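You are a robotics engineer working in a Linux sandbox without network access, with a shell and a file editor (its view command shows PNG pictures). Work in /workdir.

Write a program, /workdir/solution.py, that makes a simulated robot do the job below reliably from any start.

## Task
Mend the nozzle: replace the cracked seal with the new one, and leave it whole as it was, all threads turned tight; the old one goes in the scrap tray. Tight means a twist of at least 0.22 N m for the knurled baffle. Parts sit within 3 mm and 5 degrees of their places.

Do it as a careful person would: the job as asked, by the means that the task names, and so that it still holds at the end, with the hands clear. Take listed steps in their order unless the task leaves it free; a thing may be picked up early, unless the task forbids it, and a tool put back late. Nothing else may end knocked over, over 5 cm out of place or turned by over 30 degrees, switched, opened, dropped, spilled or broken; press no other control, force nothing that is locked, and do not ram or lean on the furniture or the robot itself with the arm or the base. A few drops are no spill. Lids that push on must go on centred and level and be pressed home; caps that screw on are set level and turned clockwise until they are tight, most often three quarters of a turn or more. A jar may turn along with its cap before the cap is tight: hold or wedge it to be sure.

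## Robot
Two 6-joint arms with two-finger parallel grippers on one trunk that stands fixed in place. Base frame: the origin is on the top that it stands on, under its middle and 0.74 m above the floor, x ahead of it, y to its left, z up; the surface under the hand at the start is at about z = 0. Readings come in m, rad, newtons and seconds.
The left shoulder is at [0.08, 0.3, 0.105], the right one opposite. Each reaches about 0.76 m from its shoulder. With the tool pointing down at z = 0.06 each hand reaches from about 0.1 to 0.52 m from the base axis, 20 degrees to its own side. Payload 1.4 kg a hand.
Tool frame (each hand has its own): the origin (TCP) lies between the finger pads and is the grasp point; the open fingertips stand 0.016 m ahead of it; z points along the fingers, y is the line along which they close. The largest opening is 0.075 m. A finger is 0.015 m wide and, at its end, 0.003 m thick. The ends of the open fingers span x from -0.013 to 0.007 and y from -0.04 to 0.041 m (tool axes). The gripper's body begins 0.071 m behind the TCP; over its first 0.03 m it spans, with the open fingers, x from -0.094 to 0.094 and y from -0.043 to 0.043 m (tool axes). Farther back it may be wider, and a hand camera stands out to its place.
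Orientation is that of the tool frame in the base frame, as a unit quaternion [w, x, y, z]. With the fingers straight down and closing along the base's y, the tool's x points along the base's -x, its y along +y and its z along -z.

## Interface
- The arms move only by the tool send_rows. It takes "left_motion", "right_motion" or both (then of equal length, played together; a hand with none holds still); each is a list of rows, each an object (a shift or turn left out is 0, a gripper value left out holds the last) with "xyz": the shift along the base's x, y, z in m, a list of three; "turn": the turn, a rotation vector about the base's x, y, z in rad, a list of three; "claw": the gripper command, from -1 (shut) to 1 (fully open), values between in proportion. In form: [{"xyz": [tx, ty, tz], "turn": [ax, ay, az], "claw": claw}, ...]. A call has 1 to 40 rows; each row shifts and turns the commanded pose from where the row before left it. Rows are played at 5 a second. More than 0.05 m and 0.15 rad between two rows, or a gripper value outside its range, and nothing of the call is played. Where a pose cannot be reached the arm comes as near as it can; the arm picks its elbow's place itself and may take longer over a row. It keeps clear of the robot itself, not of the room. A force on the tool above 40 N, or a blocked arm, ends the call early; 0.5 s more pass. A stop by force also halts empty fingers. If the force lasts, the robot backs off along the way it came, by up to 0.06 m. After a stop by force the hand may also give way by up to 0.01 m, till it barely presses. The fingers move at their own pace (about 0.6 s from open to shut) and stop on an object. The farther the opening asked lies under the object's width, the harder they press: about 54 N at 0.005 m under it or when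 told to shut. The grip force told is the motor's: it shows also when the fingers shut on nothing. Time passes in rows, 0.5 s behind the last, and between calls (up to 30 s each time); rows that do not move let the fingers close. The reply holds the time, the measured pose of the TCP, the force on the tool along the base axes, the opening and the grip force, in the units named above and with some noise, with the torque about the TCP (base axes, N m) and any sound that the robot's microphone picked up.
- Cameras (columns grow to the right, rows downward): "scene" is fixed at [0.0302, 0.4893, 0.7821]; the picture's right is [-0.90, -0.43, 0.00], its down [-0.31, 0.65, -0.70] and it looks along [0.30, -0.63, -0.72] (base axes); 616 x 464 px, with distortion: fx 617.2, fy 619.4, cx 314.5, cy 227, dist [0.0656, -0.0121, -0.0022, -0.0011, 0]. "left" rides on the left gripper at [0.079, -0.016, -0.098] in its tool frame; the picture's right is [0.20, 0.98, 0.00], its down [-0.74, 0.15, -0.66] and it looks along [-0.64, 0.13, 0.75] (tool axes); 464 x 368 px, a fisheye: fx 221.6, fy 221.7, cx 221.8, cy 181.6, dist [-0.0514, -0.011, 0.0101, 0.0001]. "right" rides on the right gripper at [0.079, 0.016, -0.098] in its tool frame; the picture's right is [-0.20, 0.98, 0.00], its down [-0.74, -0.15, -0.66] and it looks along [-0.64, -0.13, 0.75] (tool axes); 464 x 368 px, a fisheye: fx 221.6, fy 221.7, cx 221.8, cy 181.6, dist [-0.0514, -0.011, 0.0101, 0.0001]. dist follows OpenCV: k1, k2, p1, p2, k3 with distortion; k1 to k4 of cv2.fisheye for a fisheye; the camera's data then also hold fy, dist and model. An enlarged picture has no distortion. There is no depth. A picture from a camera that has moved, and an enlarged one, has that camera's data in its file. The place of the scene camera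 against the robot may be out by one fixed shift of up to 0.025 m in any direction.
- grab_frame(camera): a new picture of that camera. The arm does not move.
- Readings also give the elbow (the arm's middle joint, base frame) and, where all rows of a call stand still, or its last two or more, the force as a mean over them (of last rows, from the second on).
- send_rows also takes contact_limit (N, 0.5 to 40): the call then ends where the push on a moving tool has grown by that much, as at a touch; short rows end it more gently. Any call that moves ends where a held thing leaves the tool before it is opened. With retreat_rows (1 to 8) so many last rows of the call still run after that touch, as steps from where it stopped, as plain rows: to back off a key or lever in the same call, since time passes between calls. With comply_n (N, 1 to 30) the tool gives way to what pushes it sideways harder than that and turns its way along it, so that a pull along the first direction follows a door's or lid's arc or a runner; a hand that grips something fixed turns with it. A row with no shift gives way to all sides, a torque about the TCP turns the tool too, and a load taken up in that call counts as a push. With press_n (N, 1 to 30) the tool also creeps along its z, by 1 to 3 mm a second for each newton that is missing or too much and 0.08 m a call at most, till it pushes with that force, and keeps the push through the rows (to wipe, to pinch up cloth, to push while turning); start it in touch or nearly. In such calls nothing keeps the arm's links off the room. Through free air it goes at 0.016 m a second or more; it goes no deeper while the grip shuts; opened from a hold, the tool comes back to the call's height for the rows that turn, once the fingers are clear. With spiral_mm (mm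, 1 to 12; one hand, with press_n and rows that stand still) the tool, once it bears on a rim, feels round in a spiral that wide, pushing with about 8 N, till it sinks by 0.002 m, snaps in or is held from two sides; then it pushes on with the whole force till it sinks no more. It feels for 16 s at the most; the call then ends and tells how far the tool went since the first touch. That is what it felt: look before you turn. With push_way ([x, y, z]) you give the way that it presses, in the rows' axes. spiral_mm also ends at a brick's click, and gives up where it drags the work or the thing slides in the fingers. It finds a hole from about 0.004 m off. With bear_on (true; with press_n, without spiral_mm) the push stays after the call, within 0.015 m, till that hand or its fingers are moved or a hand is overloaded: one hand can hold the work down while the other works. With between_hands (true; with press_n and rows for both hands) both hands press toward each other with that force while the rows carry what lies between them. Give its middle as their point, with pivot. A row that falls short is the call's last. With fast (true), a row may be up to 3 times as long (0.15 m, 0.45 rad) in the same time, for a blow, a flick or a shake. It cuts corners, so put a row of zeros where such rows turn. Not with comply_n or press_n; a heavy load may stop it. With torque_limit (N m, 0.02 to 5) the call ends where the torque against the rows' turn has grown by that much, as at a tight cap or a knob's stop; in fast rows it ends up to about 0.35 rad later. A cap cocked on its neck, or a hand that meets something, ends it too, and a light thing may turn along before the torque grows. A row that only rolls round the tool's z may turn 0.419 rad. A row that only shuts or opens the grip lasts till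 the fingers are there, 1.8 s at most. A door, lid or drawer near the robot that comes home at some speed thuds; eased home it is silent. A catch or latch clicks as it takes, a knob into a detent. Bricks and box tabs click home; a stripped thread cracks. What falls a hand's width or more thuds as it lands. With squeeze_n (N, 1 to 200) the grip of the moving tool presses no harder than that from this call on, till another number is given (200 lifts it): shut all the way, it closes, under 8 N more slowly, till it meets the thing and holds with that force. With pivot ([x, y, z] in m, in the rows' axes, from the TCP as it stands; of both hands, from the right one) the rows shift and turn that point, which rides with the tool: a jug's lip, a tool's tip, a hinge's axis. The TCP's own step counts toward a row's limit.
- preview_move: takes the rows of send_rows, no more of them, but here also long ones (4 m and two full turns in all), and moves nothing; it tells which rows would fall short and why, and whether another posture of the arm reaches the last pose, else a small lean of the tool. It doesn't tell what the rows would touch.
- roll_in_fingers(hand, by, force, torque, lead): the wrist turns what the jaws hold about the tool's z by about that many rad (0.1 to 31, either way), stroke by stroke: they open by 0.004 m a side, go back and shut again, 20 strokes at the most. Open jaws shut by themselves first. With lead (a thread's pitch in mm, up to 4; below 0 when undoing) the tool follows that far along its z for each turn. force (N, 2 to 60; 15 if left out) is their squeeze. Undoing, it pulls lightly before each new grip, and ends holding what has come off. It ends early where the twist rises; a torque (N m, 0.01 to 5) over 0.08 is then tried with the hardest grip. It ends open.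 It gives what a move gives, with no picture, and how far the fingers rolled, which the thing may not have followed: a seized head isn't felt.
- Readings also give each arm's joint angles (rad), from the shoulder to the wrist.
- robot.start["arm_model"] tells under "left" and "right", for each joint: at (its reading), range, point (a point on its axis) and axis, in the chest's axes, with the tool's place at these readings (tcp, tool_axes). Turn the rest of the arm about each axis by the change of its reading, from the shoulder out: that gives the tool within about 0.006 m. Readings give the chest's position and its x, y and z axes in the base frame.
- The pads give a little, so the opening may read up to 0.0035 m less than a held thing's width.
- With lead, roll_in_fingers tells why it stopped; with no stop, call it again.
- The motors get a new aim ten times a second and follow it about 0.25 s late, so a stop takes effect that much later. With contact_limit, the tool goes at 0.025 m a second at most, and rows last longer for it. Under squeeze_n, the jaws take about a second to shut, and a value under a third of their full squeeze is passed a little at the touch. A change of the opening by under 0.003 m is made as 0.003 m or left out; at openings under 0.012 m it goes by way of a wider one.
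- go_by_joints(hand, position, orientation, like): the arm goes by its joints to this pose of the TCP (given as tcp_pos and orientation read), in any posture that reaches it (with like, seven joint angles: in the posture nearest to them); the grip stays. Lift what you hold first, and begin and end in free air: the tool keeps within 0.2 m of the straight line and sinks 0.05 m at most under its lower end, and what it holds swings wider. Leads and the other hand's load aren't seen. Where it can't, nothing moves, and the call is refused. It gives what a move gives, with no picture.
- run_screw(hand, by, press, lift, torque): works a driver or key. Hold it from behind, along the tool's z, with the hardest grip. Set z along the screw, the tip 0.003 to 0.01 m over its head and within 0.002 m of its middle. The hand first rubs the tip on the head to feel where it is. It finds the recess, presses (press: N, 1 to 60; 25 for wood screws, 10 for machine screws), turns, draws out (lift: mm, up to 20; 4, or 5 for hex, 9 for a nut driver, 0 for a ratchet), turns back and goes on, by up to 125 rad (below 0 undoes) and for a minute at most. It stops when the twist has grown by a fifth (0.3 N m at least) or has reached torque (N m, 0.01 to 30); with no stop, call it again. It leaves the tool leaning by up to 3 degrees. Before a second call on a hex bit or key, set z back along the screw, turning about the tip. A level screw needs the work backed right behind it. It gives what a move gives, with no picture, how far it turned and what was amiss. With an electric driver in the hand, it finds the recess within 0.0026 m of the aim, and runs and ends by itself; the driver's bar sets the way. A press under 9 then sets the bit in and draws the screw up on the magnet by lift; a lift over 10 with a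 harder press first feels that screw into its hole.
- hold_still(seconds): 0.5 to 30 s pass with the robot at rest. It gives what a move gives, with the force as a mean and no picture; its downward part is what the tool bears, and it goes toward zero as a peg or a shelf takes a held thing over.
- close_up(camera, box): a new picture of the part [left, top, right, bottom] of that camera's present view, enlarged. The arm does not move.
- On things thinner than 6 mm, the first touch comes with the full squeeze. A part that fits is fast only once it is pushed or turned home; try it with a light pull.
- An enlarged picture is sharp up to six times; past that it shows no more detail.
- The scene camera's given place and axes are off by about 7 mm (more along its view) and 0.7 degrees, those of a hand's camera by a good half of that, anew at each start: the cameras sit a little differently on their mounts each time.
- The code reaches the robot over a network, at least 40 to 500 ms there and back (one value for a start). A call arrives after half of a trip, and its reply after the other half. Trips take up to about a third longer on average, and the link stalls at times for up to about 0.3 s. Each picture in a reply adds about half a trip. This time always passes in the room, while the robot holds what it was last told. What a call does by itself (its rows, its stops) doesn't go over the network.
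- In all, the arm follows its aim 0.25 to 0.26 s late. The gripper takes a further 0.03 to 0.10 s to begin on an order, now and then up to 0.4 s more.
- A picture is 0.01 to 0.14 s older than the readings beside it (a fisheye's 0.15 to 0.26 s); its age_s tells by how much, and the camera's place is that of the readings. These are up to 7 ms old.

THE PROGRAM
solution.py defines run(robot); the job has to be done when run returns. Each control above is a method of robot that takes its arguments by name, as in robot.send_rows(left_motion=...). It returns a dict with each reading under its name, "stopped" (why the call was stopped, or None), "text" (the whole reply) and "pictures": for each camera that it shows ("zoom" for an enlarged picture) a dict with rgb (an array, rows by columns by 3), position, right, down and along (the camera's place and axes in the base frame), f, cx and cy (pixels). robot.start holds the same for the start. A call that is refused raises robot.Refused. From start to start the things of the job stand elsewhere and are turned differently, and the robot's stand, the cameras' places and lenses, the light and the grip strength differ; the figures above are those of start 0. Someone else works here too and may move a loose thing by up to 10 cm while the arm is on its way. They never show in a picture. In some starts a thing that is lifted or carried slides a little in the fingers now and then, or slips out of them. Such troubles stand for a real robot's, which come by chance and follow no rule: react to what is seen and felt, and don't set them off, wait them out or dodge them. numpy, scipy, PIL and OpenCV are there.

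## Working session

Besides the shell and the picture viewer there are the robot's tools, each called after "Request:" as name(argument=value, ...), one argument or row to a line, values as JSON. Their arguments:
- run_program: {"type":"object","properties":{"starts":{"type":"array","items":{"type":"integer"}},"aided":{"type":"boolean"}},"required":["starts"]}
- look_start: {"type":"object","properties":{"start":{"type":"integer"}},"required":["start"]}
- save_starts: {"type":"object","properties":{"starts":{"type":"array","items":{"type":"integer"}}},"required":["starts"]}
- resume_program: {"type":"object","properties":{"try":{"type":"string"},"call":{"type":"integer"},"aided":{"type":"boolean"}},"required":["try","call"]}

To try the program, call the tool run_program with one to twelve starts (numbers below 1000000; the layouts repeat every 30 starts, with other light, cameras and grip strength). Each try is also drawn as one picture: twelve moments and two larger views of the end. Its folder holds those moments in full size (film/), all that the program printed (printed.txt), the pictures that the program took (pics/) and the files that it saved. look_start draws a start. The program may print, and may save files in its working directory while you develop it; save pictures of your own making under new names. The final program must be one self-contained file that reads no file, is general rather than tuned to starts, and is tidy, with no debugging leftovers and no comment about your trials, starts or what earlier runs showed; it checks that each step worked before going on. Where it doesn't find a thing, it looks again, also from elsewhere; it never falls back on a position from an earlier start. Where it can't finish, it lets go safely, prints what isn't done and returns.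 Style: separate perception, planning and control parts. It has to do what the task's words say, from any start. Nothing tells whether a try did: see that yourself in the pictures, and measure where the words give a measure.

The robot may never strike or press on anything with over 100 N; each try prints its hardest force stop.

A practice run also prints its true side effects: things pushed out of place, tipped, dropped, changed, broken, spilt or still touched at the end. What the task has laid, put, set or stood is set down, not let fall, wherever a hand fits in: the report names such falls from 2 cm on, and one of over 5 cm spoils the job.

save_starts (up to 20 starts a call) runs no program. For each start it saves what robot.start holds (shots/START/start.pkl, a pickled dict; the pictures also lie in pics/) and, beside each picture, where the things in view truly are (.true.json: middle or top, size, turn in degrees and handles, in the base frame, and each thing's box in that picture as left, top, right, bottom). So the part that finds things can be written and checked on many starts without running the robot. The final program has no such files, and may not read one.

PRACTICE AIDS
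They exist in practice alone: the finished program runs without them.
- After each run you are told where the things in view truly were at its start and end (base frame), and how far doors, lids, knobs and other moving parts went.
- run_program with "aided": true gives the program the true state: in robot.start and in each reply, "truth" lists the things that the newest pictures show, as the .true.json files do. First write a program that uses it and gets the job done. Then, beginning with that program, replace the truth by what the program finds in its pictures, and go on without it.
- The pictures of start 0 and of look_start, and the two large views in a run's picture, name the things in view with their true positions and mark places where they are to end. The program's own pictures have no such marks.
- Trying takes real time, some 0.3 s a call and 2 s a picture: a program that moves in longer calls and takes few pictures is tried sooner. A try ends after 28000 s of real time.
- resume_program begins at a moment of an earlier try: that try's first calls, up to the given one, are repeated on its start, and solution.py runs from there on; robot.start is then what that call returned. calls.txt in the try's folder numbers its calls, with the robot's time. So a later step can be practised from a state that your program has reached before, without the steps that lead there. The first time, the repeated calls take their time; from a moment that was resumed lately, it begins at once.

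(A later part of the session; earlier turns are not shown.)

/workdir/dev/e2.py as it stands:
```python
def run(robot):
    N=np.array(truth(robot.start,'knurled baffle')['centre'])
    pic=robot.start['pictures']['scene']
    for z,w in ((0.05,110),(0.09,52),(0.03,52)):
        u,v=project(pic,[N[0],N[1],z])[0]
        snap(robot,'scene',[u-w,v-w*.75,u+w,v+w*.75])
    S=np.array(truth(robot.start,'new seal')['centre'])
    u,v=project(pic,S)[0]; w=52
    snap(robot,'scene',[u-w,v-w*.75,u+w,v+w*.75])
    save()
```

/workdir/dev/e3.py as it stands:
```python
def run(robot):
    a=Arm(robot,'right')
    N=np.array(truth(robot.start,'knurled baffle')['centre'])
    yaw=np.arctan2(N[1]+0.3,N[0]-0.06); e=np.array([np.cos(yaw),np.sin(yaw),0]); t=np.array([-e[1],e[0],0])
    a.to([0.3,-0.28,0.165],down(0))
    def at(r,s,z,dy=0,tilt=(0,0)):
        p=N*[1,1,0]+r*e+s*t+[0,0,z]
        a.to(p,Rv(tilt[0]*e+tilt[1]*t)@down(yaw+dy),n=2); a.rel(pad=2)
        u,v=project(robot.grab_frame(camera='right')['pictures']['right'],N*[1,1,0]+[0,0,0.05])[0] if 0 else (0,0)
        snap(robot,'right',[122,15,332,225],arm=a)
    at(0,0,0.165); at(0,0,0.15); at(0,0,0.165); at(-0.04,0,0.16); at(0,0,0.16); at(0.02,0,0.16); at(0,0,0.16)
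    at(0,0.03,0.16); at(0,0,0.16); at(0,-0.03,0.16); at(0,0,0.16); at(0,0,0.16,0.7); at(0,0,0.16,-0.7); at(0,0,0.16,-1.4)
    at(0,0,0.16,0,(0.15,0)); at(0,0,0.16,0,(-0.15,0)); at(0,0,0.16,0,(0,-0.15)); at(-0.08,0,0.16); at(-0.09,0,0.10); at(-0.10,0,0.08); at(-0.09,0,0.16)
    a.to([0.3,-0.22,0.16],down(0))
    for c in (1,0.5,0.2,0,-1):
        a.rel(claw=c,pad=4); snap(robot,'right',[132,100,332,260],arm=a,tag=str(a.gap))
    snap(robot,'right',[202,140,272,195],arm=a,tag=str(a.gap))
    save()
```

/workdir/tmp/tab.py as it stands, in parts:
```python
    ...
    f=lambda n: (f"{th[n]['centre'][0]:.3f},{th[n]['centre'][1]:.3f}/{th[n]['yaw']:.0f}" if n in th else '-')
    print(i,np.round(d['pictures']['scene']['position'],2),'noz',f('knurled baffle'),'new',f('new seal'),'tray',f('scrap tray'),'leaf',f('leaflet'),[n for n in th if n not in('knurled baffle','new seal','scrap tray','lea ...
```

```bash
cd /workdir; mkdir -p src; cat > src/a_geometry.py <<'E'
"""Replace the cracked seal of a fog nozzle with the new one and put the nozzle together again."""
import itertools

import cv2
import numpy as np
from scipy.spatial.transform import Rotation

# ======================================================================================
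# Geometry: poses are 4 x 4 matrices, lengths are in metres and angles in radians
# ======================================================================================

MM = 0.001
DEG = np.pi / 180
X, Y, Z = np.eye(3)


def unit(v):
    return v / (np.linalg.norm(v, axis=-1, keepdims=True) + 1e-12)


def rot(vector):
    return cv2.Rodrigues(np.asarray(vector, float))[0]


def rotvec(R):
    return Rotation.from_matrix(R).as_rotvec()


def pose(R=np.eye(3), p=(0, 0, 0)):
    T = np.eye(4)
    T[:3, :3], T[:3, 3] = R, p
    return T


def shift(x=0.0, y=0.0, z=0.0):
    return pose(p=(x, y, z))


def upright(p, yaw=0.0):
    return pose(rot(Z * yaw), p)


def inv(T):
    return pose(T[:3, :3].T, -T[:3, :3].T @ T[:3, 3])


def apply(T, points):
    return np.asarray(points) @ T[:3, :3].T + T[:3, 3]


def twist(x):
    return pose(rot(x[3:]), x[:3])


def untwist(T):
    return np.r_[T[:3, 3], rotvec(T[:3, :3])]


def gap_between(T, goal):
    """Shift and turn, in the outer frame's axes, that lead from one pose to another."""
    return np.r_[goal[:3, 3] - T[:3, 3], rotvec(goal[:3, :3] @ T[:3, :3].T)]


def blend(T, goal, share):
    d = gap_between(T, goal) * share
    return pose(rot(d[3:]) @ T[:3, :3], T[:3, 3] + d[:3])


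def nearest_rotation(M):
    U, _, Vt = np.linalg.svd(M)
    return U @ Vt


def wrap(angle):
    return (angle + np.pi) % (2 * np.pi) - np.pi


def heading(v):
    return np.arctan2(v[1], v[0])


def tilt_of(T):
    return np.arccos(np.clip(T[2, 2], -1, 1))


def apart(a, b):
    """Distance between two points, seen from above."""
    return float(np.hypot(a[0] - b[0], a[1] - b[1]))


def jacobian(function, size, step=1e-5):
    base = function(np.zeros(size))
    return np.stack([(function(d * step) - base) / step for d in np.eye(size)], -1)


FINGERS_DOWN = pose(np.diag([-1.0, 1.0, -1.0]))


def hand_at(p, yaw):
    """Tool pose with the fingers straight down; the camera looks along yaw."""
    return upright(p, yaw) @ FINGERS_DOWN


def yaw_of_hand(T):
    return heading(-T[:3, 0])


E
cat > src/b_shapes.py <<'E'
# ======================================================================================
# Perception, part 1: the shapes of things
# ======================================================================================

# How the colour on the inner side of an outline differs from that on its outer side.
ANY = (0, 0, 0)
DARK = (-0.577, -0.577, -0.577)
LIGHT = (0.577, 0.577, 0.577)
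RED = (1, -0.8, -0.2)
ORANGE = (0.7, 0, -0.7)
GOLD = (0.4, 0.4, -0.8)
GREEN = (-0.9, 0.9, 0)


def edge_points(centre, tangent, radius, outward, cue, shown=True):
    """Rows of: centre (3), tangent (3), rounding radius, outward way (3), colour cue (3), shown."""
    n = len(centre)
    tangent, outward, cue = (np.broadcast_to(v, (n, 3)) for v in (tangent, outward, cue))
    return np.c_[centre, tangent, np.full(n, radius), outward, cue, np.broadcast_to(shown, n)]


def edge(a, b, outward, cue, n, radius=0.0, shown=True):
    a, b = np.array(a, float), np.array(b, float)
    along = (np.arange(n)[:, None] + 0.5) / n
    return edge_points(a + along * (b - a), unit(b - a), radius, outward, cue, shown)


def slab_span(start, way, low, high):
    way = np.where(abs(way) < 1e-9, 1e-9, way)
    a, b = (np.asarray(low) - start) / way, (np.asarray(high) - start) / way
    return np.minimum(a, b), np.maximum(a, b)


def behind_box(eye, points, low, high):
    enter, leave = slab_span(eye, points - eye, low, high)
    return np.minimum(leave.min(1), 1) > np.maximum(enter.max(1), 0)


def behind_tube(eye, points, radius, bore, low, high):
    way = points - eye
    a, b, c = (way[:, :2] ** 2).sum(1) + 1e-15, way[:, :2] @ eye[:2], eye[:2] @ eye[:2]
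    square = b * b - a * (c - radius ** 2)
    root = np.sqrt(np.maximum(square, 0))
    enter, leave = slab_span(eye[2], way[:, 2], low, high)
    enter = np.maximum(np.maximum((-b - root) / a, enter), 0)
    leave = np.minimum(np.minimum((-b + root) / a, leave), 1)
    widest = np.maximum(*(a * t * t + 2 * b * t + c for t in (enter, leave)))
    return (square > 0) & (leave > enter) & (widest > bore ** 2)


class Lathe:
    """A round body. Its profile lists corners (radius in mm, height in mm, cue or None), from the
    bottom of the bore round the outside to the top of the bore."""

    def __init__(self, profile, z=0.0, n=56):
        self.corners = np.array([c[:2] for c in profile], float) * MM + [0, z]
        self.cues = [c[2] for c in profile]
        self.n = n

    def outline(self, eye):
        corners, rows = self.corners, [np.zeros((0, 14))]
        side = unit(np.roll(corners, -1, 0) - corners)
        normal = np.c_[side[:, 1], -side[:, 0]]
        angle = heading(eye) + (np.arange(self.n) + 0.5) * 2 * np.pi / self.n
        radial = np.c_[np.cos(angle), np.sin(angle), 0 * angle]
        tangent = np.c_[-radial[:, 1], radial[:, 0], 0 * angle]
        for i, ((r, z), cue) in enumerate(zip(corners, self.cues)):
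            if cue is None:
                continue
            circle = radial * r + Z * z
            before, after = (radial * normal[k, 0] + Z * normal[k, 1] for k in (i - 1, i))
            facing_before, facing_after = (((eye - circle) * n).sum(1) for n in (before, after))
            outward = unit(before * abs(facing_after)[:, None] + after * abs(facing_before)[:, None])
            rows.append(edge_points(circle, tangent, 0, outward, cue, facing_before * facing_after < 0))
            if i + 1 < len(corners) and self.cues[i + 1] and normal[i, 0] > 0.9:
                r1, z1 = corners[i + 1]
                cosine = (r - (eye[2] - z) * normal[i, 1] / normal[i, 0]) / np.hypot(*eye[:2])
                for sign in (-1, 1):
                    out = rot(Z * (heading(eye) + sign * np.arccos(np.clip(cosine, -1, 1))))[:, 0]
                    rows.append(edge(out * r + Z * z, out * r1 + Z * z1, out, cue,
                                     int((z1 - z) / 0.0026) + 1, shown=abs(cosine) < 1))
        return np.vstack(rows)

    def hides(self, eye, points, grow=-0.4 * MM):
        hidden = np.zeros(len(points), bool)
        bore = min(self.corners[0, 0], self.corners[-1, 0])
        bottom, top = self.corners[:, 1].min() - grow, self.corners[:, 1].max() + grow
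        for (r0, z0), (r1, z1) in zip(self.corners[:-1], self.corners[1:]):
            if z1 - z0 > 0.5 * MM:
                radius = (min(r0, r1) if grow < 0 else max(r0, r1)) + grow
                hidden |= behind_tube(eye, points, radius, bore - grow if bore else 0,
                                      max(z0 - max(grow, 0), bottom), min(z1 + max(grow, 0), top))
        return hidden


class Shape:
    """Round bodies and straight edges whose outline can be looked for, and boxes that hide some."""

    def __init__(self, lathes=(), edges=(), boxes=()):
        self.lathes, self.edges, self.boxes = list(lathes), list(edges), boxes

    def outline(self, eye):
        """Points, tangents, outward normals, cues, visibility and owner (index of the lathe)."""
        groups = [lathe.outline(eye) for lathe in self.lathes] + self.edges
        owner = np.repeat(np.arange(len(groups)), [len(g) for g in groups])
        rows = np.vstack(groups)
        normal = unit(np.cross(rows[:, 3:6], rows[:, :3] - eye))
        normal *= np.where((normal * rows[:, 7:10]).sum(1) < 0, -1, 1)[:, None]
        points = rows[:, :3] + rows[:, 6:7] * normal
        return points, rows[:, 3:6], normal, rows[:, 10:13], (rows[:, 13] > 0) & ~self.hides(eye, points), owner

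    def hides(self, eye, points, grow=-0.4 * MM):
        hidden = np.zeros(len(points), bool)
        for lathe in self.lathes:
            hidden |= lathe.hides(eye, points, grow)
        for low, high in self.boxes:
            hidden |= behind_box(eye, points, low, high)
        return hidden


E
cat > src/c_parts.py <<'E'
class Part:
    """One part of the stack. Its frame has its origin in the middle of its foot."""

    def __init__(self, name, seat, grip, squeeze, profile):
        self.name, self.seat, self.grip, self.squeeze, self.profile = name, seat, grip, squeeze, profile
        self.radius, self.height = np.array([c[:2] for c in profile]).max(0) * MM
        self.shape = Shape([Lathe(profile)])


def ring_profile(cue):
    return [(15.7, 0, cue), (22.5, 0, cue), (22.5, 9.8, cue), (21.3, 11, cue), (15.7, 11, cue)]


# name, height of its seat, height of the TCP over its foot in a grip, squeeze (N), profile
OLD_SEAL = Part("cracked seal", 0.036, 0.018, 10, ring_profile(ANY))
NEW_SEAL = Part("new seal", 0.036, 0.018, 10, ring_profile(GREEN))
FLOW_RING = Part("flow ring", 0.047, 0.018, 20, [
    (15.7, 0, DARK), (26, 0, DARK), (26, 12.5, DARK), (23.5, 15, DARK), (15.7, 15, DARK)])
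SLEEVE = Part("pattern sleeve", 0.062, 0.026, 20, [
    (15.7, 0, None), (21.5, 0, None), (21.5, 9.8, None), (24.8, 9.8, ORANGE), (28.7, 14, ORANGE),
    (28.7, 29.5, ORANGE), (26.6, 32, ORANGE), (15.7, 32, None)])
TOOTHED_RING = Part("toothed ring", 0.094, 0.018, 20, [
    (15.7, 0, ANY), (24, 0, ANY), (24, 8, ANY), (24, 12, None), (15.7, 12, None)])
BAFFLE = Part("knurled baffle", 0.106, 0.018, 30, [
    (0, 0, None), (18.55, 0, GOLD), (18.55, 13, GOLD), (16, 16, GOLD), (0, 16, None)])

BODY = [(0, 4, None), (27, 4, None), (27, 12, None), (24, 12, None), (24, 36, None), (0, 36, None)]
STEM = [(0, 36, None), (15, 36, None), (15, 104, None), (4, 104, None), (4, 118, None), (0, 118, None)]


def nozzle_shape(stack):
    """The bolted plate, red bail, body and stem with these parts on it; x runs along the black grip."""
    edges = []
    for s in (-1, 1):
        edges += [edge((-0.068, s * 0.048, 0.002), (0.068, s * 0.048, 0.002), s * Y, DARK, 36, 0.002),
                  edge((s * 0.068, -0.048, 0.002), (s * 0.068, 0.048, 0.002), s * X, DARK, 26, 0.002),
                  edge((-0.06, -0.025, 0.0162), (-0.06, 0.025, 0.0162), s * X, RED, 14, 0.0047)]
        edges += [edge((-0.05, s * 0.033, 0.0176), (-0.01, s * 0.033, 0.023), q * Y, RED, 12, 0.0047)
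                  for q in (-1, 1)]
    lathes = [Lathe(part.profile, part.seat) for part in stack] + [Lathe(BODY), Lathe(STEM)]
    return Shape(lathes, edges, [((0.02, -0.012, 0.008), (0.113, 0.012, 0.033))])


# A finger's outline: (x, distance from its pad, z) in the tool frame, in mm.
FINGER = np.array([(-40, 1.45, -23.4), (-6.3, -0.14, 14.6), (6.5, 0.06, 16), (6.5, 2.9, 16),
                   (6.8, 7.6, -11.6), (7, 15, -30)]) * MM


def finger_corners(opening, side):
    return (FINGER + Y * opening / 2) * [1, side, 1]


def fingers_shape(opening):
    edges = []
    for s in (-1, 1):
        root, heel, tip, nail, knee, back = finger_corners(opening, s)
        edges += [edge(root, heel, -s * Y, DARK, 16), edge(heel, tip, -s * Y, DARK, 7)[:-1],
                  edge(tip, nail, X + Z, DARK, 5)[1:-1], edge(nail, knee, s * Y, DARK, 14),
                  edge(knee, back, s * Y, DARK, 10)]
    return Shape(edges=edges)


E
cat > src/d_fit.py <<'E'
# ======================================================================================
# Perception, part 2: fitting outlines to pictures
# ======================================================================================

class View:
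    """A picture with its lens. Points are given in the camera's frame (right, down, along)."""

    def __init__(self, picture):
        self.lens = picture
        self.rgb = picture["rgb"]
        self.height, self.width = self.rgb.shape[:2]
        axes = np.c_[picture["right"], picture["down"], picture["along"]]
        self.pose = pose(nearest_rotation(axes), picture["position"])
        self.smooth = cv2.GaussianBlur(self.rgb.astype(np.float32), (0, 0), 0.7)
        self.level = max(float(np.median(self.smooth)), 30.0)
        self.blocked = np.zeros(self.rgb.shape[:2], np.uint8)

    def pixels(self, points):
        x, y, z = np.moveaxis(np.asarray(points), -1, 0)
        k = self.lens.get("dist")
        if self.lens.get("model") == "fisheye":
            r = np.hypot(x, y) + 1e-12
            t = np.minimum(np.arctan2(r, z), 1.5)
            t = t * (1 + k[0] * t ** 2 + k[1] * t ** 4 + k[2] * t ** 6 + k[3] * t ** 8)
            u, v = t * x / r, t * y / r
        else:
            u, v = (np.clip(w / np.maximum(z, 1e-3), -3, 3) for w in (x, y))
            if k is not None:
                r2 = np.minimum(u * u + v * v, 1.5)
                gain = 1 + k[0] * r2 + k[1] * r2 ** 2 + k[4] * r2 ** 3
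                u, v = (u * gain + 2 * k[2] * u * v + k[3] * (r2 + 2 * u * u),
                        v * gain + k[2] * (r2 + 2 * v * v) + 2 * k[3] * u * v)
        f = self.lens["f"]
        return np.stack([self.lens["cx"] + f * u, self.lens["cy"] + self.lens.get("fy", f) * v], -1)

    def shows(self, uv):
        u, v = np.moveaxis(uv, -1, 0)
        inside = (u > 3) & (v > 3) & (u < self.width - 4) & (v < self.height - 4)
        return inside & (self.blocked[np.where(inside, v, 0).astype(int), np.where(inside, u, 0).astype(int)] == 0)

    def colours(self, uv):
        flat = uv.astype(np.float32).reshape(len(uv), -1, 2)
        found = cv2.remap(self.smooth, flat[..., 0], flat[..., 1], cv2.INTER_LINEAR, borderMode=cv2.BORDER_REPLICATE)
        return found.reshape(*uv.shape[:-1], 3)

    def block(self, points):
        """Leave out of account what lies within this outline."""
        corners = [self.pixels(np.linspace(a, b, 6)) for a, b in zip(points, np.roll(points, -1, 0))]
        polygon = [np.vstack(corners).round().astype(np.int32)]
        cv2.fillPoly(self.blocked, polygon, 1)
        cv2.polylines(self.blocked, polygon, True, 1, 7)


def project_outline(view, T, points, tangent, normal):
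    uv = view.pixels(apply(T, points))
    along = unit(view.pixels(apply(T, points + tangent * 1e-4)) - uv)
    across = np.c_[along[:, 1], -along[:, 0]]
    across *= np.sign(((view.pixels(apply(T, points + normal * 1e-4)) - uv) * across).sum(1))[:, None]
    return uv, along, across


def contrast(view, inner, outer, cue):
    """How well the step between two colours suits the cue."""
    step = (inner - outer) / ((inner + outer).mean(-1, keepdims=True) / 4 + view.level / 2)
    return np.where(cue.any(-1), (step * cue).sum(-1), np.linalg.norm(step, axis=-1))


def trace_edges(view, uv, along, across, cue, reach):
    """For each point, the distance (pixels) to the likeliest edge across it, and that edge's weight."""
    steps = np.arange(-reach - 1.5, reach + 1.51, 0.5)
    grid = (uv[:, None, None] + across[:, None, None] * steps[:, None, None]
            + along[:, None, None] * np.array([-1.5, 0, 1.5])[:, None])
    colour = view.colours(grid).mean(2)
    strength, steps = contrast(view, colour[:, :-4], colour[:, 4:], cue[:, None]), steps[2:-2]
    left, mid, right = strength[:, :-2], strength[:, 1:-1], strength[:, 2:]
    peak = (mid >= left) & (mid > right) & (mid > 0.05)
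    merit = peak * np.sqrt(np.clip(mid, 0, 0.6)) * np.exp(-0.5 * (steps[1:-1] / reach) ** 2)
    best = np.arange(len(uv)), merit.argmax(1)
    found = merit[best] > 0
    bend = np.minimum(left[best] - 2 * mid[best] + right[best], -1e-9)
    offset = steps[1:-1][best[1]] + 0.25 * (left[best] - right[best]) / bend
    return np.where(found, offset, 0), np.where(found, np.minimum(mid[best] / 0.2, 1), 0)


class Fit:
    """The pose T of a shape in the camera's frame that suits both the picture and what was expected.

    spread is the covariance, or the standard deviations, of the expected pose in the shape's frame.
    cover lists other shapes (with their poses) that may hide this one."""

    def __init__(self, view, shape, expected, spread, reaches=(8, 5, 3, 2, 2), start=None, cover=()):
        prior = np.linalg.inv(spread) if np.ndim(spread) == 2 else np.diag(np.array(spread) ** -2.0)
        T = expected if start is None else start
        for reach in reaches:
            points, tangent, normal, cue, shown, self.owner = shape.outline(inv(T)[:3, 3])
            for other, place in cover:
                shown &= ~other.hides(inv(place)[:3, 3], apply(inv(place) @ T, points), 1.5 * MM)
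            uv, along, across = project_outline(view, T, points, tangent, normal)
            shown &= view.shows(uv)
            offset, weight = trace_edges(view, uv, along, across, cue, reach)
            weight = weight * shown
            J = jacobian(lambda d: (view.pixels(apply(T @ twist(d), points)) * across).sum(1), 6)
            away, step = untwist(inv(expected) @ T), np.zeros(6)
            for cut in reach * np.array([1.2, 0.8, 0.6, 0.6]):
                w = weight * np.clip(1 - ((offset - J @ step) / cut) ** 2, 0, 1) ** 2 / max(1, reach / 3) ** 2
                self.information = J.T @ (J * w[:, None])
                step = np.linalg.solve(self.information + prior, J.T @ (w * offset) - prior @ away)
            T = T @ twist(step)
        self.T, self.shown, self.uv = T, shown, uv
        self.support = weight * (abs(offset - J @ step) < 1)
        self.score = self.support.sum() / max(shown.sum(), 20)

    def score_of(self, index):
        """The share of one round body's visible outline that the picture bears out."""
        own = self.owner == index
        return self.support[own].sum() / max(self.shown[own].sum(), 10)


def best_fit(view, shape, expected, spread, starts, **options):
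    fits = (Fit(view, shape, expected, spread, start=start, **options) for start in starts)
    return max(fits, key=lambda fit: fit.score)


def starts_around(T, span, step):
    offsets = np.arange(-span, span + step / 2, step)
    return [T @ shift(x, y) for x, y in itertools.product(offsets, offsets)]


E
cat > src/f_arm.py <<'E'
# ======================================================================================
# Control, part 1: one arm with its camera
# ======================================================================================

FULL_OPENING = 0.075


class Trouble(Exception):
    """A step did not work and cannot be made good."""


class Chain:
    """The arm's kinematics, from the model in the first readings."""

    def __init__(self, start, side):
        model = start["arm_model"][side]
        chest = pose(np.array(start["chest axes"]).T, start["chest position"])
        self.used = [i for i, axis in enumerate(model["axis"]) if any(axis)]
        self.home = np.array(model["at"])[self.used]
        self.range = np.array(model["range"])[self.used]
        self.points = apply(chest, np.array(model["point"])[self.used])
        self.axes = unit(np.array(model["axis"])[self.used]) @ chest[:3, :3].T
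        self.tool = chest @ pose(nearest_rotation(np.array(model["tool_axes"]).T), model["tcp"])
        self.base = self.points[0]

    def forward(self, q):
        """The tool's pose, and each joint's point and axis."""
        T, points, axes = np.eye(4), [], []
        for point, axis, angle in zip(self.points, self.axes, q - self.home):
            points.append(apply(T, point))
            axes.append(T[:3, :3] @ axis)
            R = rot(axis * angle)
            T = T @ pose(R, point - R @ point)
        return T @ self.tool, np.array(points), np.array(axes)

    def inverse(self, goal):
        """Joint angles for a pose (joint ranges aside), or None if the arm is too short."""
        q = self.home.copy()
        swing = wrap(heading(goal[:3, 3] - self.base) - heading(self.tool[:3, 3] - self.base))
        roll = wrap(yaw_of_hand(goal) - yaw_of_hand(self.tool) - swing)
        q[0] += swing * np.sign(self.axes[0, 2])
        q[-1] += roll * np.sign(self.axes[-1, 2])
        for _ in range(40):
            T, points, axes = self.forward(q)
            error = gap_between(T, goal)
            if np.abs(error).max() < 2e-5:
                return q
            J = np.c_[np.cross(axes, T[:3, 3] - points), axes].T
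            step = np.linalg.solve(J.T @ J + 1e-5 * np.eye(6), J.T @ error)
            q += step / max(1, np.abs(step).max() / 0.4)
        return None


class Calibration:
    """Kalman estimate of what the readings leave out: joint offsets, joint slack, the camera's seat
    on the hand and the nozzle's place."""

    OFFSET, SLACK, MOUNT, NOZZLE = slice(0, 6), slice(6, 12), slice(12, 18), slice(18, 22)
    SLACK_SPREAD = 0.14 * DEG

    def __init__(self, chain, mount):
        self.chain, self.given_mount, self.first_nozzle = chain, mount, np.eye(4)
        self.state = np.zeros(22)
        self.covariance = np.diag(np.r_[np.array([0.8, 0.8, 1.2, 2, 2, 2]) * DEG, [self.SLACK_SPREAD] * 6,
                                        [4 * MM] * 3, [0.35 * DEG] * 3, 0.03, 0.03, 1 * MM, 0.2] ** 2)

    def joint_error(self, state=None):
        state = self.state if state is None else state
        return state[self.OFFSET] + state[self.SLACK]

    def tool(self, read, q, state=None):
        """The true pose of the tool at these readings."""
        return self.chain.forward(q + self.joint_error(state))[0] @ inv(self.chain.forward(q)[0]) @ read

    def mount(self, state=None):
        return twist((self.state if state is None else state)[self.MOUNT]) @ self.given_mount

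    def nozzle(self, state=None):
        x, y, z, yaw = (self.state if state is None else state)[self.NOZZLE]
        return shift(x, y, z) @ self.first_nozzle @ pose(rot(Z * yaw))

    def expect(self, function):
        """A pose that depends on the state, and its covariance."""
        T = function(self.state)
        J = jacobian(lambda d: untwist(inv(T) @ function(self.state + d)), len(self.state))
        return T, J @ self.covariance @ J.T + 1e-10 * np.eye(6)

    def learn(self, function, fit, slack_only=False):
        """Take in a fit that was made with the expectation for this function."""
        P, state = self.covariance, self.state
        for _ in range(3):
            def miss(d):
                return untwist(inv(fit.T) @ function(state + d))
            J = jacobian(miss, len(state))
            S = J @ P @ J.T + 1e-10 * np.eye(6)
            gain = P @ J.T @ np.linalg.inv(S)
            state = self.state + gain @ (J @ (state - self.state) - miss(0))
        self.state = state
        if not slack_only:
            self.covariance = P - gain @ (S - np.linalg.inv(np.linalg.inv(S) + fit.information)) @ gain.T

    def forget_slack(self):
        self.state[self.SLACK] = 0
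        self.covariance[self.SLACK, :] = self.covariance[:, self.SLACK] = 0
        self.covariance[self.SLACK, self.SLACK] = np.eye(6) * self.SLACK_SPREAD ** 2

    def freeze(self):
        """From now on, pictures only tell the slack."""
        self.covariance[:] = 0
        self.forget_slack()


class Arm:
    """Moves and pictures in true (calibrated) poses."""

    def __init__(self, robot, side):
        self.robot, self.side = robot, side
        self.chain = Chain(robot.start, side)
        self.note(robot.start)
        self.fisheye = View(robot.start["pictures"][side])
        self.calibration = Calibration(self.chain, inv(self.read) @ self.fisheye.pose)

    def note(self, reply):
        w, x, y, z = reply[self.side + "_orientation"]
        self.read = pose(Rotation.from_quat([x, y, z, w]).as_matrix(), reply[self.side + "_tcp_pos"])
        self.q = np.array(reply[self.side + "_joint angles"])[self.chain.used]
        self.opening = reply[self.side + "_finger_gap"]
        self.force = np.array(reply[self.side + "_force"])
        self.torque = np.array(reply[self.side + "_torque"])
        self.stopped = reply["stopped"]
        self.reply = reply

    @property
    def tool(self):
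        return self.calibration.tool(self.read, self.q)

    @property
    def camera(self):
        return self.tool @ self.calibration.mount()

    def bearing(self, p):
        return heading(np.asarray(p)[:2] - self.chain.base[:2])

    def joints_for(self, goal):
        q = self.chain.inverse(goal)
        return None if q is None else q - self.calibration.joint_error()

    def margin(self, goal):
        """How far the joints stay from their limits at this pose."""
        q = self.joints_for(goal)
        return -1.0 if q is None else min((q - self.chain.range[:, 0]).min(), (self.chain.range[:, 1] - q).min())

    def reading_for(self, goal):
        q = self.joints_for(goal)
        if q is None:
            raise Trouble("a place is out of the arm's reach")
        return self.chain.forward(q)[0]

    def send(self, steps, claw=None, **options):
        rows = [{"xyz": [float(v) for v in step[:3]], "turn": [float(v) for v in step[3:]]} for step in steps]
        if claw is not None:
            rows[0]["claw"] = float(claw)
        for first in range(0, len(rows), 40):
            self.note(self.robot.send_rows(**{self.side + "_motion": rows[first:first + 40]}, **options))
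            if self.stopped:
                return False
        return True

    def follow(self, path, stride=0.03, swing=0.12, **options):
        """Go through these poses in straight lines. Tells whether nothing stopped the arm."""
        steps, here, last = [], self.tool, self.read
        for goal in path:
            d = gap_between(here, goal)
            n = int(max(np.linalg.norm(d[:3]) / stride, np.linalg.norm(d[3:]) / swing)) + 1
            for k in range(1, n + 1):
                reading = self.reading_for(blend(here, goal, k / n))
                steps.append(gap_between(last, reading))
                last = reading
            here = goal
        return self.send(steps, **options)

    def settle(self, goal, within=0.5 * MM, tries=5, **options):
        """Go to a pose and work off what friction leaves over."""
        for _ in range(tries):
            if not self.follow([goal], **options):
                return False
            miss = gap_between(self.tool, goal)
            if np.linalg.norm(miss[:3]) < within and np.linalg.norm(miss[3:5]) < within / 0.1:
                break
        return True

    def set_opening(self, width):
        self.send([np.zeros(6)], claw=np.clip(2 * width / FULL_OPENING - 1, -1, 1))

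    def grip(self, squeeze):
        self.send([np.zeros(6)] * 3, claw=-1, squeeze_n=squeeze)

    def look(self, points=None, fingers=True):
        """A picture from the hand: the whole view, or enlarged to these points of the base frame."""
        if points is None:
            view = View(self.robot.grab_frame(camera=self.side)["pictures"][self.side])
        else:
            uv = self.fisheye.pixels(apply(inv(self.camera), points))
            middle = np.clip((uv.min(0) + uv.max(0)) / 2, 60, [self.fisheye.width - 60, self.fisheye.height - 60])
            half = np.clip(np.ptp(uv, axis=0).max() / 2 + 6, 40, 125)
            low = np.maximum(middle - half, 0)
            high = np.minimum(middle + half, [self.fisheye.width, self.fisheye.height])
            box = [int(v) for v in (*low, *high)]
            view = View(self.robot.close_up(camera=self.side, box=box)["pictures"]["zoom"])
        if fingers:
            for s in (-1, 1):
                root = np.array([(7, s * 36, -57), (-5, 0, -58), (-50, 0, -45)]) * MM + s * Y * self.opening / 2
                view.block(apply(inv(self.calibration.mount()), np.vstack([finger_corners(self.opening, s), root])))
        return view


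E
cat > dev/wrap.py <<'E'


# ---------------------------------------------------------------- development only
import pickle, time
np.set_printoptions(precision=4,suppress=True,linewidth=200)
FITS=[]
def truth(r,name):
    for t in r.get('truth') or []:
        if t['name']==name and 'centre' in t: return t
def keep(tag,view,**kw):
    FITS.append(dict(tag=tag,pic=view.lens,blocked=np.packbits(view.blocked),**kw))
def dump(): pickle.dump(FITS,open('log.pkl','wb'))
def show(a,tag='',ref=None):
    T=a.tool; p=T[:3,3] if ref is None else T[:3,3]-ref
    print(f"{tag:10s} p{(p*1000).round(1)} tilt{(T[:2,2]/DEG).round(1)} yaw {yaw_of_hand(T)/DEG:.1f} f{a.force} tq{a.torque} gap {a.opening*1000:.1f} gf {a.reply[a.side+'_grasp_force']} q5 {a.q[3]:.2f} q7 {a.q[5]:.2f}",a.stopped or '', [l for l in a.reply['text'].split('\n') if not l.startswith(('left_','right_','chest','time_s','right joints','left joints'))] or '')
E
cat > dev/e6.py <<'E'
def box_points(T,half,z0,z1): return apply(T,list(itertools.product((-half[0],half[0]),(-half[1],half[1]),(z0,z1))))
def learn_mount(a):
    c=a.calibration
    v=a.look(apply(a.tool,np.vstack([finger_corners(a.opening,s)[:5] for s in (-1,1)])),fingers=False)
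    fn=lambda s: inv(c.mount(s)); T,S=c.expect(fn)
    f=best_fit(v,fingers_shape(a.opening),T,S,starts_around(T,.007,.007),reaches=(20,12,8,5,3,2,2))
    c.learn(fn,f); print('mount',f.score,c.state[c.MOUNT]*1000); keep('fingers',v,uv=f.uv,shown=f.shown,support=f.support)
def see_nozzle(a,stack,first=False,tag='noz',slack_only=False):
    c=a.calibration; c.forget_slack()
    v=a.look(np.vstack([box_points(c.nozzle(),(.07,.05),0,0),box_points(c.nozzle(),(.02,.02),0.1,.125)]))
    fn=lambda s: inv(c.tool(a.read,a.q,s)@c.mount(s))@c.nozzle(s); T,S=c.expect(fn)
    f=best_fit(v,nozzle_shape(stack),T,S,starts_around(T,.016,.008) if first else [T],reaches=(14,10,6,4,3,2,2) if first else (8,5,3,2,2))
    old=a.tool; c.learn(fn,f,slack_only); d=gap_between(old,a.tool)
    print(tag,round(f.score,2),[round(f.score_of(i),2) for i in range(len(stack))],'tool moved',(d[:3]*1000).round(1),(d[3:]/DEG).round(2),'dq',(c.state[:6]/DEG).round(2),'noz',c.nozzle()[:3,3])
    keep(tag,v,uv=f.uv,shown=f.shown,support=f.support,T=f.T,gap=a.opening,mount=c.mount())
def calibrate(robot):
    a=Arm(robot,'right'); c=a.calibration; t=truth(robot.start,'knurled baffle')
    c.first_nozzle=upright([*t['centre'][:2],0],t['yaw']*DEG); N=c.nozzle()[:3,3]; yaw=a.bearing(N)
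    a.follow([hand_at([0.27,-0.3,0.16],0)]); learn_mount(a)
    stack=[OLD_SEAL,FLOW_RING,SLEEVE,TOOTHED_RING,BAFFLE]; e=rot(Z*yaw)[:,0]
    for k,(r,z,dy) in enumerate(((-.04,.165,0),(-.02,.16,-1.0),(-.02,.16,1.0),(-.09,.10,0),(-0.02,.155,0))):
        if k in (3,4): a.follow([hand_at(N-.09*e+Z*.16,yaw)])
        a.follow([hand_at(N+r*e+Z*z,yaw+dy)]); see_nozzle(a,stack,k==0); N=c.nozzle()[:3,3]
    c.freeze()
    return a,stack,N,yaw
E
cat > dev/e7.py <<'E'
def main(robot):
    a,stack,N,yaw=calibrate(robot); c=a.calibration
    H=lambda z,y=0: hand_at(N+Z*z,yaw+y)
    a.settle(H(0.15,-0.8)); show(a,'above',N); see_nozzle(a,stack,slack_only=True)
    a.set_opening(0.055)
    a.settle(H(0.135,-0.8),stride=.005); a.settle(H(0.125,-0.8),stride=.005); show(a,'at',N); see_nozzle(a,stack,slack_only=True)
    a.grip(40); show(a,'grip',N); see_nozzle(a,stack,slack_only=True)
    z=0.125
    for stroke in range(8):
        for k in range(1,9 if stroke==0 else 3):
            y=-0.8+1.6*k/(8 if stroke==0 else 2)
            a.follow([H(z,y)],swing=0.1); show(a,f'turn{stroke}',N)
        r=robot.grab_frame(camera='right'); print(truth(r,'knurled baffle'))
        z0=a.tool[2,3]
        a.follow([H(z+0.003,0.8)],stride=0.002); show(a,'pull',N)
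        r=robot.grab_frame(camera='right'); t=truth(r,'knurled baffle'); print(t)
        a.send([[0,0,-0.003,0,0,0]]); 
        a.set_opening(0.05); a.settle(H(z,-0.8)); a.grip(40); show(a,'regrip',N)
def run(robot):
    try: main(robot)
    finally: dump()
E
cat > mk.sh <<'E'
#!/bin/bash
cd /workdir; cat src/*.py dev/wrap.py "$@" > solution.py; python3 -m py_compile solution.py
E
chmod +x mk.sh; ./mk.sh dev/e6.py dev/e7.py
```

```text
(no output)
```

Request:
run_program(
  starts=[29],
  aided=true,
)

```text
start 29: the program ran to its end; ended at 170 s after 138 calls; force stops 0; side effects: nz baffle is still touched; picture: runs/010_start29/film.png
truly, at the start (base frame, m): new seal middle [0.304, 0.012, 0.006], turned -11.0 degrees; flow ring middle [0.23, -0.115, 0.054], turned -90.0 degrees; pattern sleeve middle [0.23, -0.115, 0.078], turned -90.0 degrees; toothed ring middle [0.23, -0.115, 0.1], turned -90.0 degrees; knurled baffle middle [0.23, -0.115, 0.114], turned -90.0 degrees; cracked seal middle [0.23, -0.115, 0.042], turned -90.0 degrees; scrap tray top [0.235, -0.355, 0.004], turned -90.0 degrees; scrap tray middle [0.235, -0.355, 0.015], turned -90.0 degrees; leaflet middle [0.516, -0.011, 0.133], turned -85.0 degrees
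truly, at the end (base frame, m): new seal middle [0.304, 0.012, 0.006], turned -11.0 degrees; flow ring middle [0.23, -0.115, 0.055], turned -90.0 degrees; pattern sleeve middle [0.23, -0.115, 0.078], turned -91.0 degrees; toothed ring middle [0.23, -0.115, 0.1], turned -91.0 degrees; knurled baffle middle [0.23, -0.115, 0.116], turned -71.0 degrees; cracked seal middle [0.23, -0.115, 0.042], turned -90.0 degrees; scrap tray top [0.235, -0.355, 0.004], turned -90.0 degrees; scrap tray middle [0.235, -0.355, 0.015], turned -90.0 degrees; leaflet middle [0.516, -0.011, 0.133], turned -85.0 degrees
32 -0.03 -0.09] gap 36.0 gf 35.9 q5 1.36 q7 0.72  
turn5      p[ -0.    0.9 125.3] tilt[0.2 0.3] yaw 45.8 f[-2.7 -0.5  3.2] tq[-0.17 -0.12 -0.06] gap 36.0 gf 35.6 q5 1.36 q7 0.06  
turn5      p[ -0.6   0.9 126.2] tilt[0. 0.] yaw 93.0 f[-0.5  3.1  6.8] tq[ 0.17 -0.36 -0.06] gap 35.7 gf 35.5 q5 1.36 q7 -0.66  
{'name': 'knurled baffle', 'centre': [0.23, -0.115, 0.116], 'size': [0.037, 0.037, 0.016], 'yaw': 104.0, 'tilt': 0, 'foot_top_z': [0.108, 0.124]}
pull       p[ -0.7   0.8 126.3] tilt[-0.1  0. ] yaw 94.1 f[-0.5  3.1  4.1] tq[ 0.15 -0.44 -0.08] gap 35.7 gf 35.7 q5 1.36 q7 -0.68  
{'name': 'knurled baffle', 'centre': [0.23, -0.115, 0.116], 'size': [0.037, 0.037, 0.016], 'yaw': 105.0, 'tilt': 0, 'foot_top_z': [0.108, 0.124]}
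regrip     p[  1.5   0.2 124.8] tilt[ 0.2 -0. ] yaw 1.9 f[4.4 2.9 1.8] tq[ 0.22  0.16 -0.06] gap 35.3 gf 36.0 q5 1.36 q7 0.72  
turn6      p[  0.7   1.3 124.7] tilt[0.3 0.1] yaw 45.6 f[-6.5 -3.3 -0.7] tq[-0.1  -0.43 -0.09] gap 35.3 gf 35.9 q5 1.36 q7 0.06  
turn6      p[ -0.8   1.3 125.9] tilt[-0.2  0.6] yaw 93.1 f[0.  1.5 2.2] tq[ 0.35 -0.55 -0.06] gap 35.3 gf 36.4 q5 1.35 q7 -0.67  
{'name': 'knurled baffle', 'centre': [0.23, -0.115, 0.116], 'size': [0.037, 0.037, 0.016], 'yaw': -162.0, 'tilt': 0, 'foot_top_z': [0.108, 0.124]}
pull       p[ -1.    1.2 126.1] tilt[-0.1  0.5] yaw 94.1 f[-3.7 -1.9 -1.2] tq[ 0.22 -0.54 -0.1 ] gap 35.3 gf 36.1 q5 1.36 q7 -0.68  
{'name': 'knurled baffle', 'centre': [0.23, -0.115, 0.116], 'size': [0.037, 0.037, 0.016], 'yaw': -162.0, 'tilt': 0, 'foot_top_z': [0.108, 0.124]}
regrip     p[  1.3   0.4 124.4] tilt[ 0.1 -0.3] yaw 2.0 f[ 0.1  0.3 -0.2] tq[-0.4   0.08  0.01] gap 35.3 gf 37.1 q5 1.36 q7 0.72  
turn7      p[  0.6   0.8 124.4] tilt[-0.   0.1] yaw 45.4 f[-6.9 -2.8 -3.2] tq[-0.39 -0.48 -0.09] gap 35.3 gf 37.0 q5 1.36 q7 0.06  
turn7      p[ -0.8   1.4 125.5] tilt[-0.1  0.2] yaw 93.1 f[-1.1  3.3  0.5] tq[ 0.04 -0.71 -0.07] gap 35.3 gf 37.3 q5 1.36 q7 -0.66  
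{'name': 'knurled baffle', 'centre': [0.23, -0.115, 0.116], 'size': [0.037, 0.037, 0.016], 'yaw': -71.0, 'tilt': 0, 'foot_top_z': [0.108, 0.124]}
pull       p[ -0.4   0.9 125.7] tilt[-0.4  0.2] yaw 93.9 f[-6.  -1.3 -3.6] tq[-0.11 -0.75 -0.08] gap 35.3 gf 37.6 q5 1.36 q7 -0.68  
{'name': 'knurled baffle', 'centre': [0.23, -0.115, 0.116], 'size': [0.037, 0.037, 0.016], 'yaw': -70.0, 'tilt': 0, 'foot_top_z': [0.108, 0.125]}
regrip     p[  0.1  -0.4 124.7] tilt[0.  0.2] yaw 1.6 f[-4.7 -1.2  0.1] tq[ 0.01 -0.11 -0.02] gap 35.7 gf 37.1 q5 1.36 q7 0.72
```

```bash
cd /workdir; head -42 runs/010_start29/printed.txt | cut -c1-220; grep "^{" runs/010_start29/printed.txt | sed 's/.*centre/c/' | cut -c1-120
```

```text
mount 0.945054945054945 [ 2.3741 -1.9991 -3.1482  5.1861  6.6524 -1.3865]
noz 0.8 [np.float64(0.39), np.float64(0.3), np.float64(0.97), np.float64(0.85), np.float64(0.89)] tool moved [ 6.5  8.9 -0.3] [ 2.33 -1.63  0.13] dq [ 0.04 -0.15 -0.24 -2.42 -0.35 -0.08] noz [ 0.2416 -0.1154  0.0001]
noz 0.83 [np.float64(0.3), np.float64(0.27), np.float64(0.87), np.float64(0.51), np.float64(0.83)] tool moved [3.4 1.  0. ] [ 0.17 -0.02  2.61] dq [-0.14  0.78 -1.14 -2.59 -0.53 -2.32] noz [ 0.2459 -0.112  -0.0001]
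noz 0.67 [np.float64(0.4), np.float64(0.22), np.float64(0.78), np.float64(0.7), np.float64(0.8)] tool moved [ 1.3  2.  -0.4] [ 0.13  0.27 -0.45] dq [-0.01  1.35 -1.66 -2.57 -0.66 -2.61] noz [ 0.2465 -0.1095 -0.0002]
noz 0.83 [np.float64(0.88), np.float64(0.64), np.float64(0.82), np.float64(0.94), np.float64(0.89)] tool moved [-0.3  0.4  0.2] [-0.45  0.49  0.92] dq [ 0.13  2.   -2.17 -2.5  -0.68 -3.17] noz [ 0.2482 -0.1071 -0.0006]
noz 0.77 [np.float64(0.45), np.float64(0.13), np.float64(0.97), np.float64(0.54), np.float64(0.86)] tool moved [0.  0.1 0.4] [ 0.   -0.18 -0.03] dq [ 0.19  2.   -2.2  -2.5  -0.66 -3.12] noz [ 0.2481 -0.1069 -0.0006]
above      p[  0.9   0.8 150.5] tilt[0.3 0.4] yaw 1.6 f[1.5 1.6 1.1] tq[ 0.04 -0.04 -0.02] gap 74.9 gf 0.1 q5 1.46 q7 0.72  
noz 0.82 [np.float64(0.0), np.float64(0.46), np.float64(0.7), np.float64(0.45), np.float64(0.77)] tool moved [0.9 0.8 0.7] [ 0.05 -0.13 -0.26] dq [ 0.19  2.   -2.2  -2.5  -0.66 -3.12] noz [ 0.2481 -0.1069 -0.0006]
at         p[ -0.2  -0.2 124.8] tilt[0. 0.] yaw 1.4 f[-0.3 -0.5  1.5] tq[-0.02  0.06  0.03] gap 54.9 gf 0.0 q5 1.36 q7 0.72  
noz 0.79 [np.float64(0.4), np.float64(0.31), np.float64(0.76), np.float64(0.64), np.float64(0.63)] tool moved [0.5 0.  1.3] [-0.02 -0.08 -0.17] dq [ 0.19  2.   -2.2  -2.5  -0.66 -3.12] noz [ 0.2481 -0.1069 -0.0006]
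grip       p[ -0.4  -0.2 124.1] tilt[-0.4 -0.2] yaw 1.3 f[-4.4 -4.  -0.2] tq[ 0.29 -0.15  0.  ] gap 36.4 gf 36.8 q5 1.36 q7 0.72  
noz 0.8 [np.float64(0.3), np.float64(0.35), np.float64(0.73), np.float64(0.51), np.float64(0.7)] tool moved [0.5 0.2 1.4] [-0.01 -0.1  -0.06] dq [ 0.19  2.   -2.2  -2.5  -0.66 -3.12] noz [ 0.2481 -0.1069 -0.0006]
turn0      p[ -0.9   0.6 124.8] tilt[ 0.  -0.1] yaw 10.6 f[-2.9 -2.1 -1.8] tq[-0.2   0.13 -0.21] gap 36.4 gf 35.9 q5 1.36 q7 0.59  
turn0      p[ -0.5  -0.6 124.6] tilt[-0.1 -0.1] yaw 24.3 f[-0.2  2.7  0.3] tq[-0.47 -0.16 -0.12] gap 36.4 gf 37.0 q5 1.36 q7 0.38  
turn0      p[ -0.4  -0.3 125. ] tilt[-0.3  0.2] yaw 36.2 f[-5.7 -2.  -4.8] tq[-0.47 -0.15 -0.06] gap 36.4 gf 36.3 q5 1.36 q7 0.19  
turn0      p[ -0.1  -0.5 124.7] tilt[-0.4  0.2] yaw 47.3 f[-5.3 -1.9 -3.6] tq[-0.34 -0.14 -0.06] gap 36.4 gf 36.6 q5 1.37 q7 0.03  
turn0      p[ -0.7  -0.1 125. ] tilt[-0.4  0. ] yaw 59.2 f[-1.4  1.  -1.2] tq[-0.01 -0.19 -0.07] gap 36.4 gf 36.1 q5 1.37 q7 -0.15  
turn0      p[ -1.    0.  125.4] tilt[-0.1  0.4] yaw 70.1 f[-1.2 -0.5 -1.5] tq[ 0.05 -0.16 -0.1 ] gap 36.4 gf 35.6 q5 1.36 q7 -0.31  
turn0      p[ -0.3  -0.1 125.4] tilt[-0.2  0.1] yaw 81.8 f[1.5 3.9 0.2] tq[-0.15  0.1  -0.08] gap 36.4 gf 35.8 q5 1.36 q7 -0.49  
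turn0      p[ -0.5   0.1 125.7] tilt[-0.   0.4] yaw 92.9 f[0.5 2.1 3.5] tq[ 0.17 -0.27 -0.09] gap 36.4 gf 36.3 q5 1.36 q7 -0.67  
{'name': 'knurled baffle', 'centre': [0.23, -0.115, 0.114], 'size': [0.037, 0.037, 0.016], 'yaw': 1.0, 'tilt': 0, 'foot_top_z': [0.106, 0.122]}
pull       p[ -0.6   0.5 126. ] tilt[-0.1  0.3] yaw 93.9 f[-6.5 -5.5 -8.8] tq[ 0.08 -0.37 -0.09] gap 36.4 gf 36.4 q5 1.36 q7 -0.68  
{'name': 'knurled baffle', 'centre': [0.23, -0.115, 0.114], 'size': [0.037, 0.037, 0.016], 'yaw': 2.0, 'tilt': 0, 'foot_top_z': [0.106, 0.122]}
regrip     p[ -0.9   0.1 125.3] tilt[-0.3  0.1] yaw 1.9 f[-2.8 -2.2  0.2] tq[-0.07 -0.03 -0.05] gap 36.4 gf 36.5 q5 1.36 q7 0.72  
turn1      p[ -1.7   0.5 125.2] tilt[-0.2 -0.2] yaw 45.8 f[-0.7 -0.1  0.1] tq[-0.22  0.01 -0.09] gap 36.4 gf 36.5 q5 1.37 q7 0.06  
turn1      p[ -0.4  -0.7 125.9] tilt[-0.2  0.3] yaw 93.3 f[-0.4  4.3  3.8] tq[ 0.06 -0.44 -0.04] gap 36.4 gf 36.2 q5 1.36 q7 -0.67  
{'name': 'knurled baffle', 'centre': [0.23, -0.115, 0.115], 'size': [0.037, 0.037, 0.016], 'yaw': 93.0, 'tilt': 0, 'foot_top_z': [0.107, 0.123]}
pull       p[ -0.4  -0.4 126.3] tilt[-0.4  0.1] yaw 93.8 f[-5.2 -6.3 -8.8] tq[ 0.04 -0.39 -0.1 ] gap 36.4 gf 36.5 q5 1.37 q7 -0.68  
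{'name': 'knurled baffle', 'centre': [0.23, -0.115, 0.115], 'size': [0.037, 0.037, 0.016], 'yaw': 94.0, 'tilt': 0, 'foot_top_z': [0.107, 0.123]}
regrip     p[ -0.4  -0.  124.8] tilt[0.  0.1] yaw 2.0 f[-3.7 -4.9  0.5] tq[ 0.3  -0.13 -0.07] gap 36.4 gf 35.5 q5 1.36 q7 0.72  
turn2      p[ -0.5  -0.3 125. ] tilt[-0.3 -0.3] yaw 45.7 f[-5.6 -3.4 -0.3] tq[-0.23 -0.31 -0.07] gap 36.4 gf 35.9 q5 1.37 q7 0.06  
turn2      p[ -0.4  -0.3 125.9] tilt[-0.4  0.6] yaw 93.0 f[-0.1  3.3  3.9] tq[-0.02 -0.42 -0.1 ] gap 36.4 gf 36.1 q5 1.36 q7 -0.67  
{'name': 'knurled baffle', 'centre': [0.23, -0.115, 0.115], 'size': [0.037, 0.037, 0.016], 'yaw': -175.0, 'tilt': 0, 'foot_top_z': [0.107, 0.123]}
pull       p[ -0.3  -0.3 126.1] tilt[-0.5  0.2] yaw 93.9 f[-5.7 -4.6 -5.8] tq[ 0.13 -0.5  -0.09] gap 36.4 gf 36.0 q5 1.36 q7 -0.68  
{'name': 'knurled baffle', 'centre': [0.23, -0.115, 0.115], 'size': [0.037, 0.037, 0.016], 'yaw': -174.0, 'tilt': 0, 'foot_top_z': [0.107, 0.123]}
regrip     p[ -0.8  -0.3 125. ] tilt[0.  0.3] yaw 1.6 f[-1.2 -0.8 -0.1] tq[-0.09  0.01 -0.01] gap 36.4 gf 35.4 q5 1.36 q7 0.72  
turn3      p[ -1.8   0.1 124.7] tilt[ 0. -0.] yaw 46.3 f[-3.5 -4.1  0.5] tq[ 0.1   0.02 -0.06] gap 36.4 gf 36.1 q5 1.36 q7 0.05  
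turn3      p[ -0.4  -0.5 125.5] tilt[-0.1 -0. ] yaw 92.3 f[-0.7  3.7  7.3] tq[ 0.01 -0.43 -0.1 ] gap 36.4 gf 36.1 q5 1.36 q7 -0.65  
{'name': 'knurled baffle', 'centre': [0.23, -0.115, 0.115], 'size': [0.037, 0.037, 0.016], 'yaw': -83.0, 'tilt': 0, 'foot_top_z': [0.107, 0.123]}
pull       p[ -0.3  -0.3 125.9] tilt[-0.4 -0.1] yaw 93.9 f[-6.1 -4.  -5.7] tq[ 0.08 -0.56 -0.1 ] gap 36.4 gf 36.2 q5 1.37 q7 -0.68  
{'name': 'knurled baffle', 'centre': [0.23, -0.115, 0.115], 'size': [0.037, 0.037, 0.016], 'yaw': -82.0, 'tilt': 0, 'foot_top_z': [0.107, 0.123]}
regrip     p[  0.1  -0.5 125. ] tilt[-0.  -0.3] yaw 0.8 f[ 1.8  1.1 -0.3] tq[ 0.22 -0.02  0.04] gap 36.0 gf 35.9 q5 1.36 q7 0.73  
c': [0.23, -0.115, 0.114], 'size': [0.037, 0.037, 0.016], 'yaw': 1.0, 'tilt': 0, 'foot_top_z': [0.106, 0.122]}
c': [0.23, -0.115, 0.114], 'size': [0.037, 0.037, 0.016], 'yaw': 2.0, 'tilt': 0, 'foot_top_z': [0.106, 0.122]}
c': [0.23, -0.115, 0.115], 'size': [0.037, 0.037, 0.016], 'yaw': 93.0, 'tilt': 0, 'foot_top_z': [0.107, 0.123]}
c': [0.23, -0.115, 0.115], 'size': [0.037, 0.037, 0.016], 'yaw': 94.0, 'tilt': 0, 'foot_top_z': [0.107, 0.123]}
c': [0.23, -0.115, 0.115], 'size': [0.037, 0.037, 0.016], 'yaw': -175.0, 'tilt': 0, 'foot_top_z': [0.107, 0.123]}
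c': [0.23, -0.115, 0.115], 'size': [0.037, 0.037, 0.016], 'yaw': -174.0, 'tilt': 0, 'foot_top_z': [0.107, 0.123]}
c': [0.23, -0.115, 0.115], 'size': [0.037, 0.037, 0.016], 'yaw': -83.0, 'tilt': 0, 'foot_top_z': [0.107, 0.123]}
c': [0.23, -0.115, 0.115], 'size': [0.037, 0.037, 0.016], 'yaw': -82.0, 'tilt': 0, 'foot_top_z': [0.107, 0.123]}
c': [0.23, -0.115, 0.115], 'size': [0.037, 0.037, 0.016], 'yaw': 11.0, 'tilt': 0, 'foot_top_z': [0.107, 0.123]}
c': [0.23, -0.115, 0.115], 'size': [0.037, 0.037, 0.016], 'yaw': 12.0, 'tilt': 0, 'foot_top_z': [0.107, 0.124]}
c': [0.23, -0.115, 0.116], 'size': [0.037, 0.037, 0.016], 'yaw': 104.0, 'tilt': 0, 'foot_top_z': [0.108, 0.124]}
c': [0.23, -0.115, 0.116], 'size': [0.037, 0.037, 0.016], 'yaw': 105.0, 'tilt': 0, 'foot_top_z': [0.108, 0.124]}
c': [0.23, -0.115, 0.116], 'size': [0.037, 0.037, 0.016], 'yaw': -162.0, 'tilt': 0, 'foot_top_z': [0.108, 0.124]}
c': [0.23, -0.115, 0.116], 'size': [0.037, 0.037, 0.016], 'yaw': -162.0, 'tilt': 0, 'foot_top_z': [0.108, 0.124]}
c': [0.23, -0.115, 0.116], 'size': [0.037, 0.037, 0.016], 'yaw': -71.0, 'tilt': 0, 'foot_top_z': [0.108, 0.124]}
c': [0.23, -0.115, 0.116], 'size': [0.037, 0.037, 0.016], 'yaw': -70.0, 'tilt': 0, 'foot_top_z': [0.108, 0.125]}
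```

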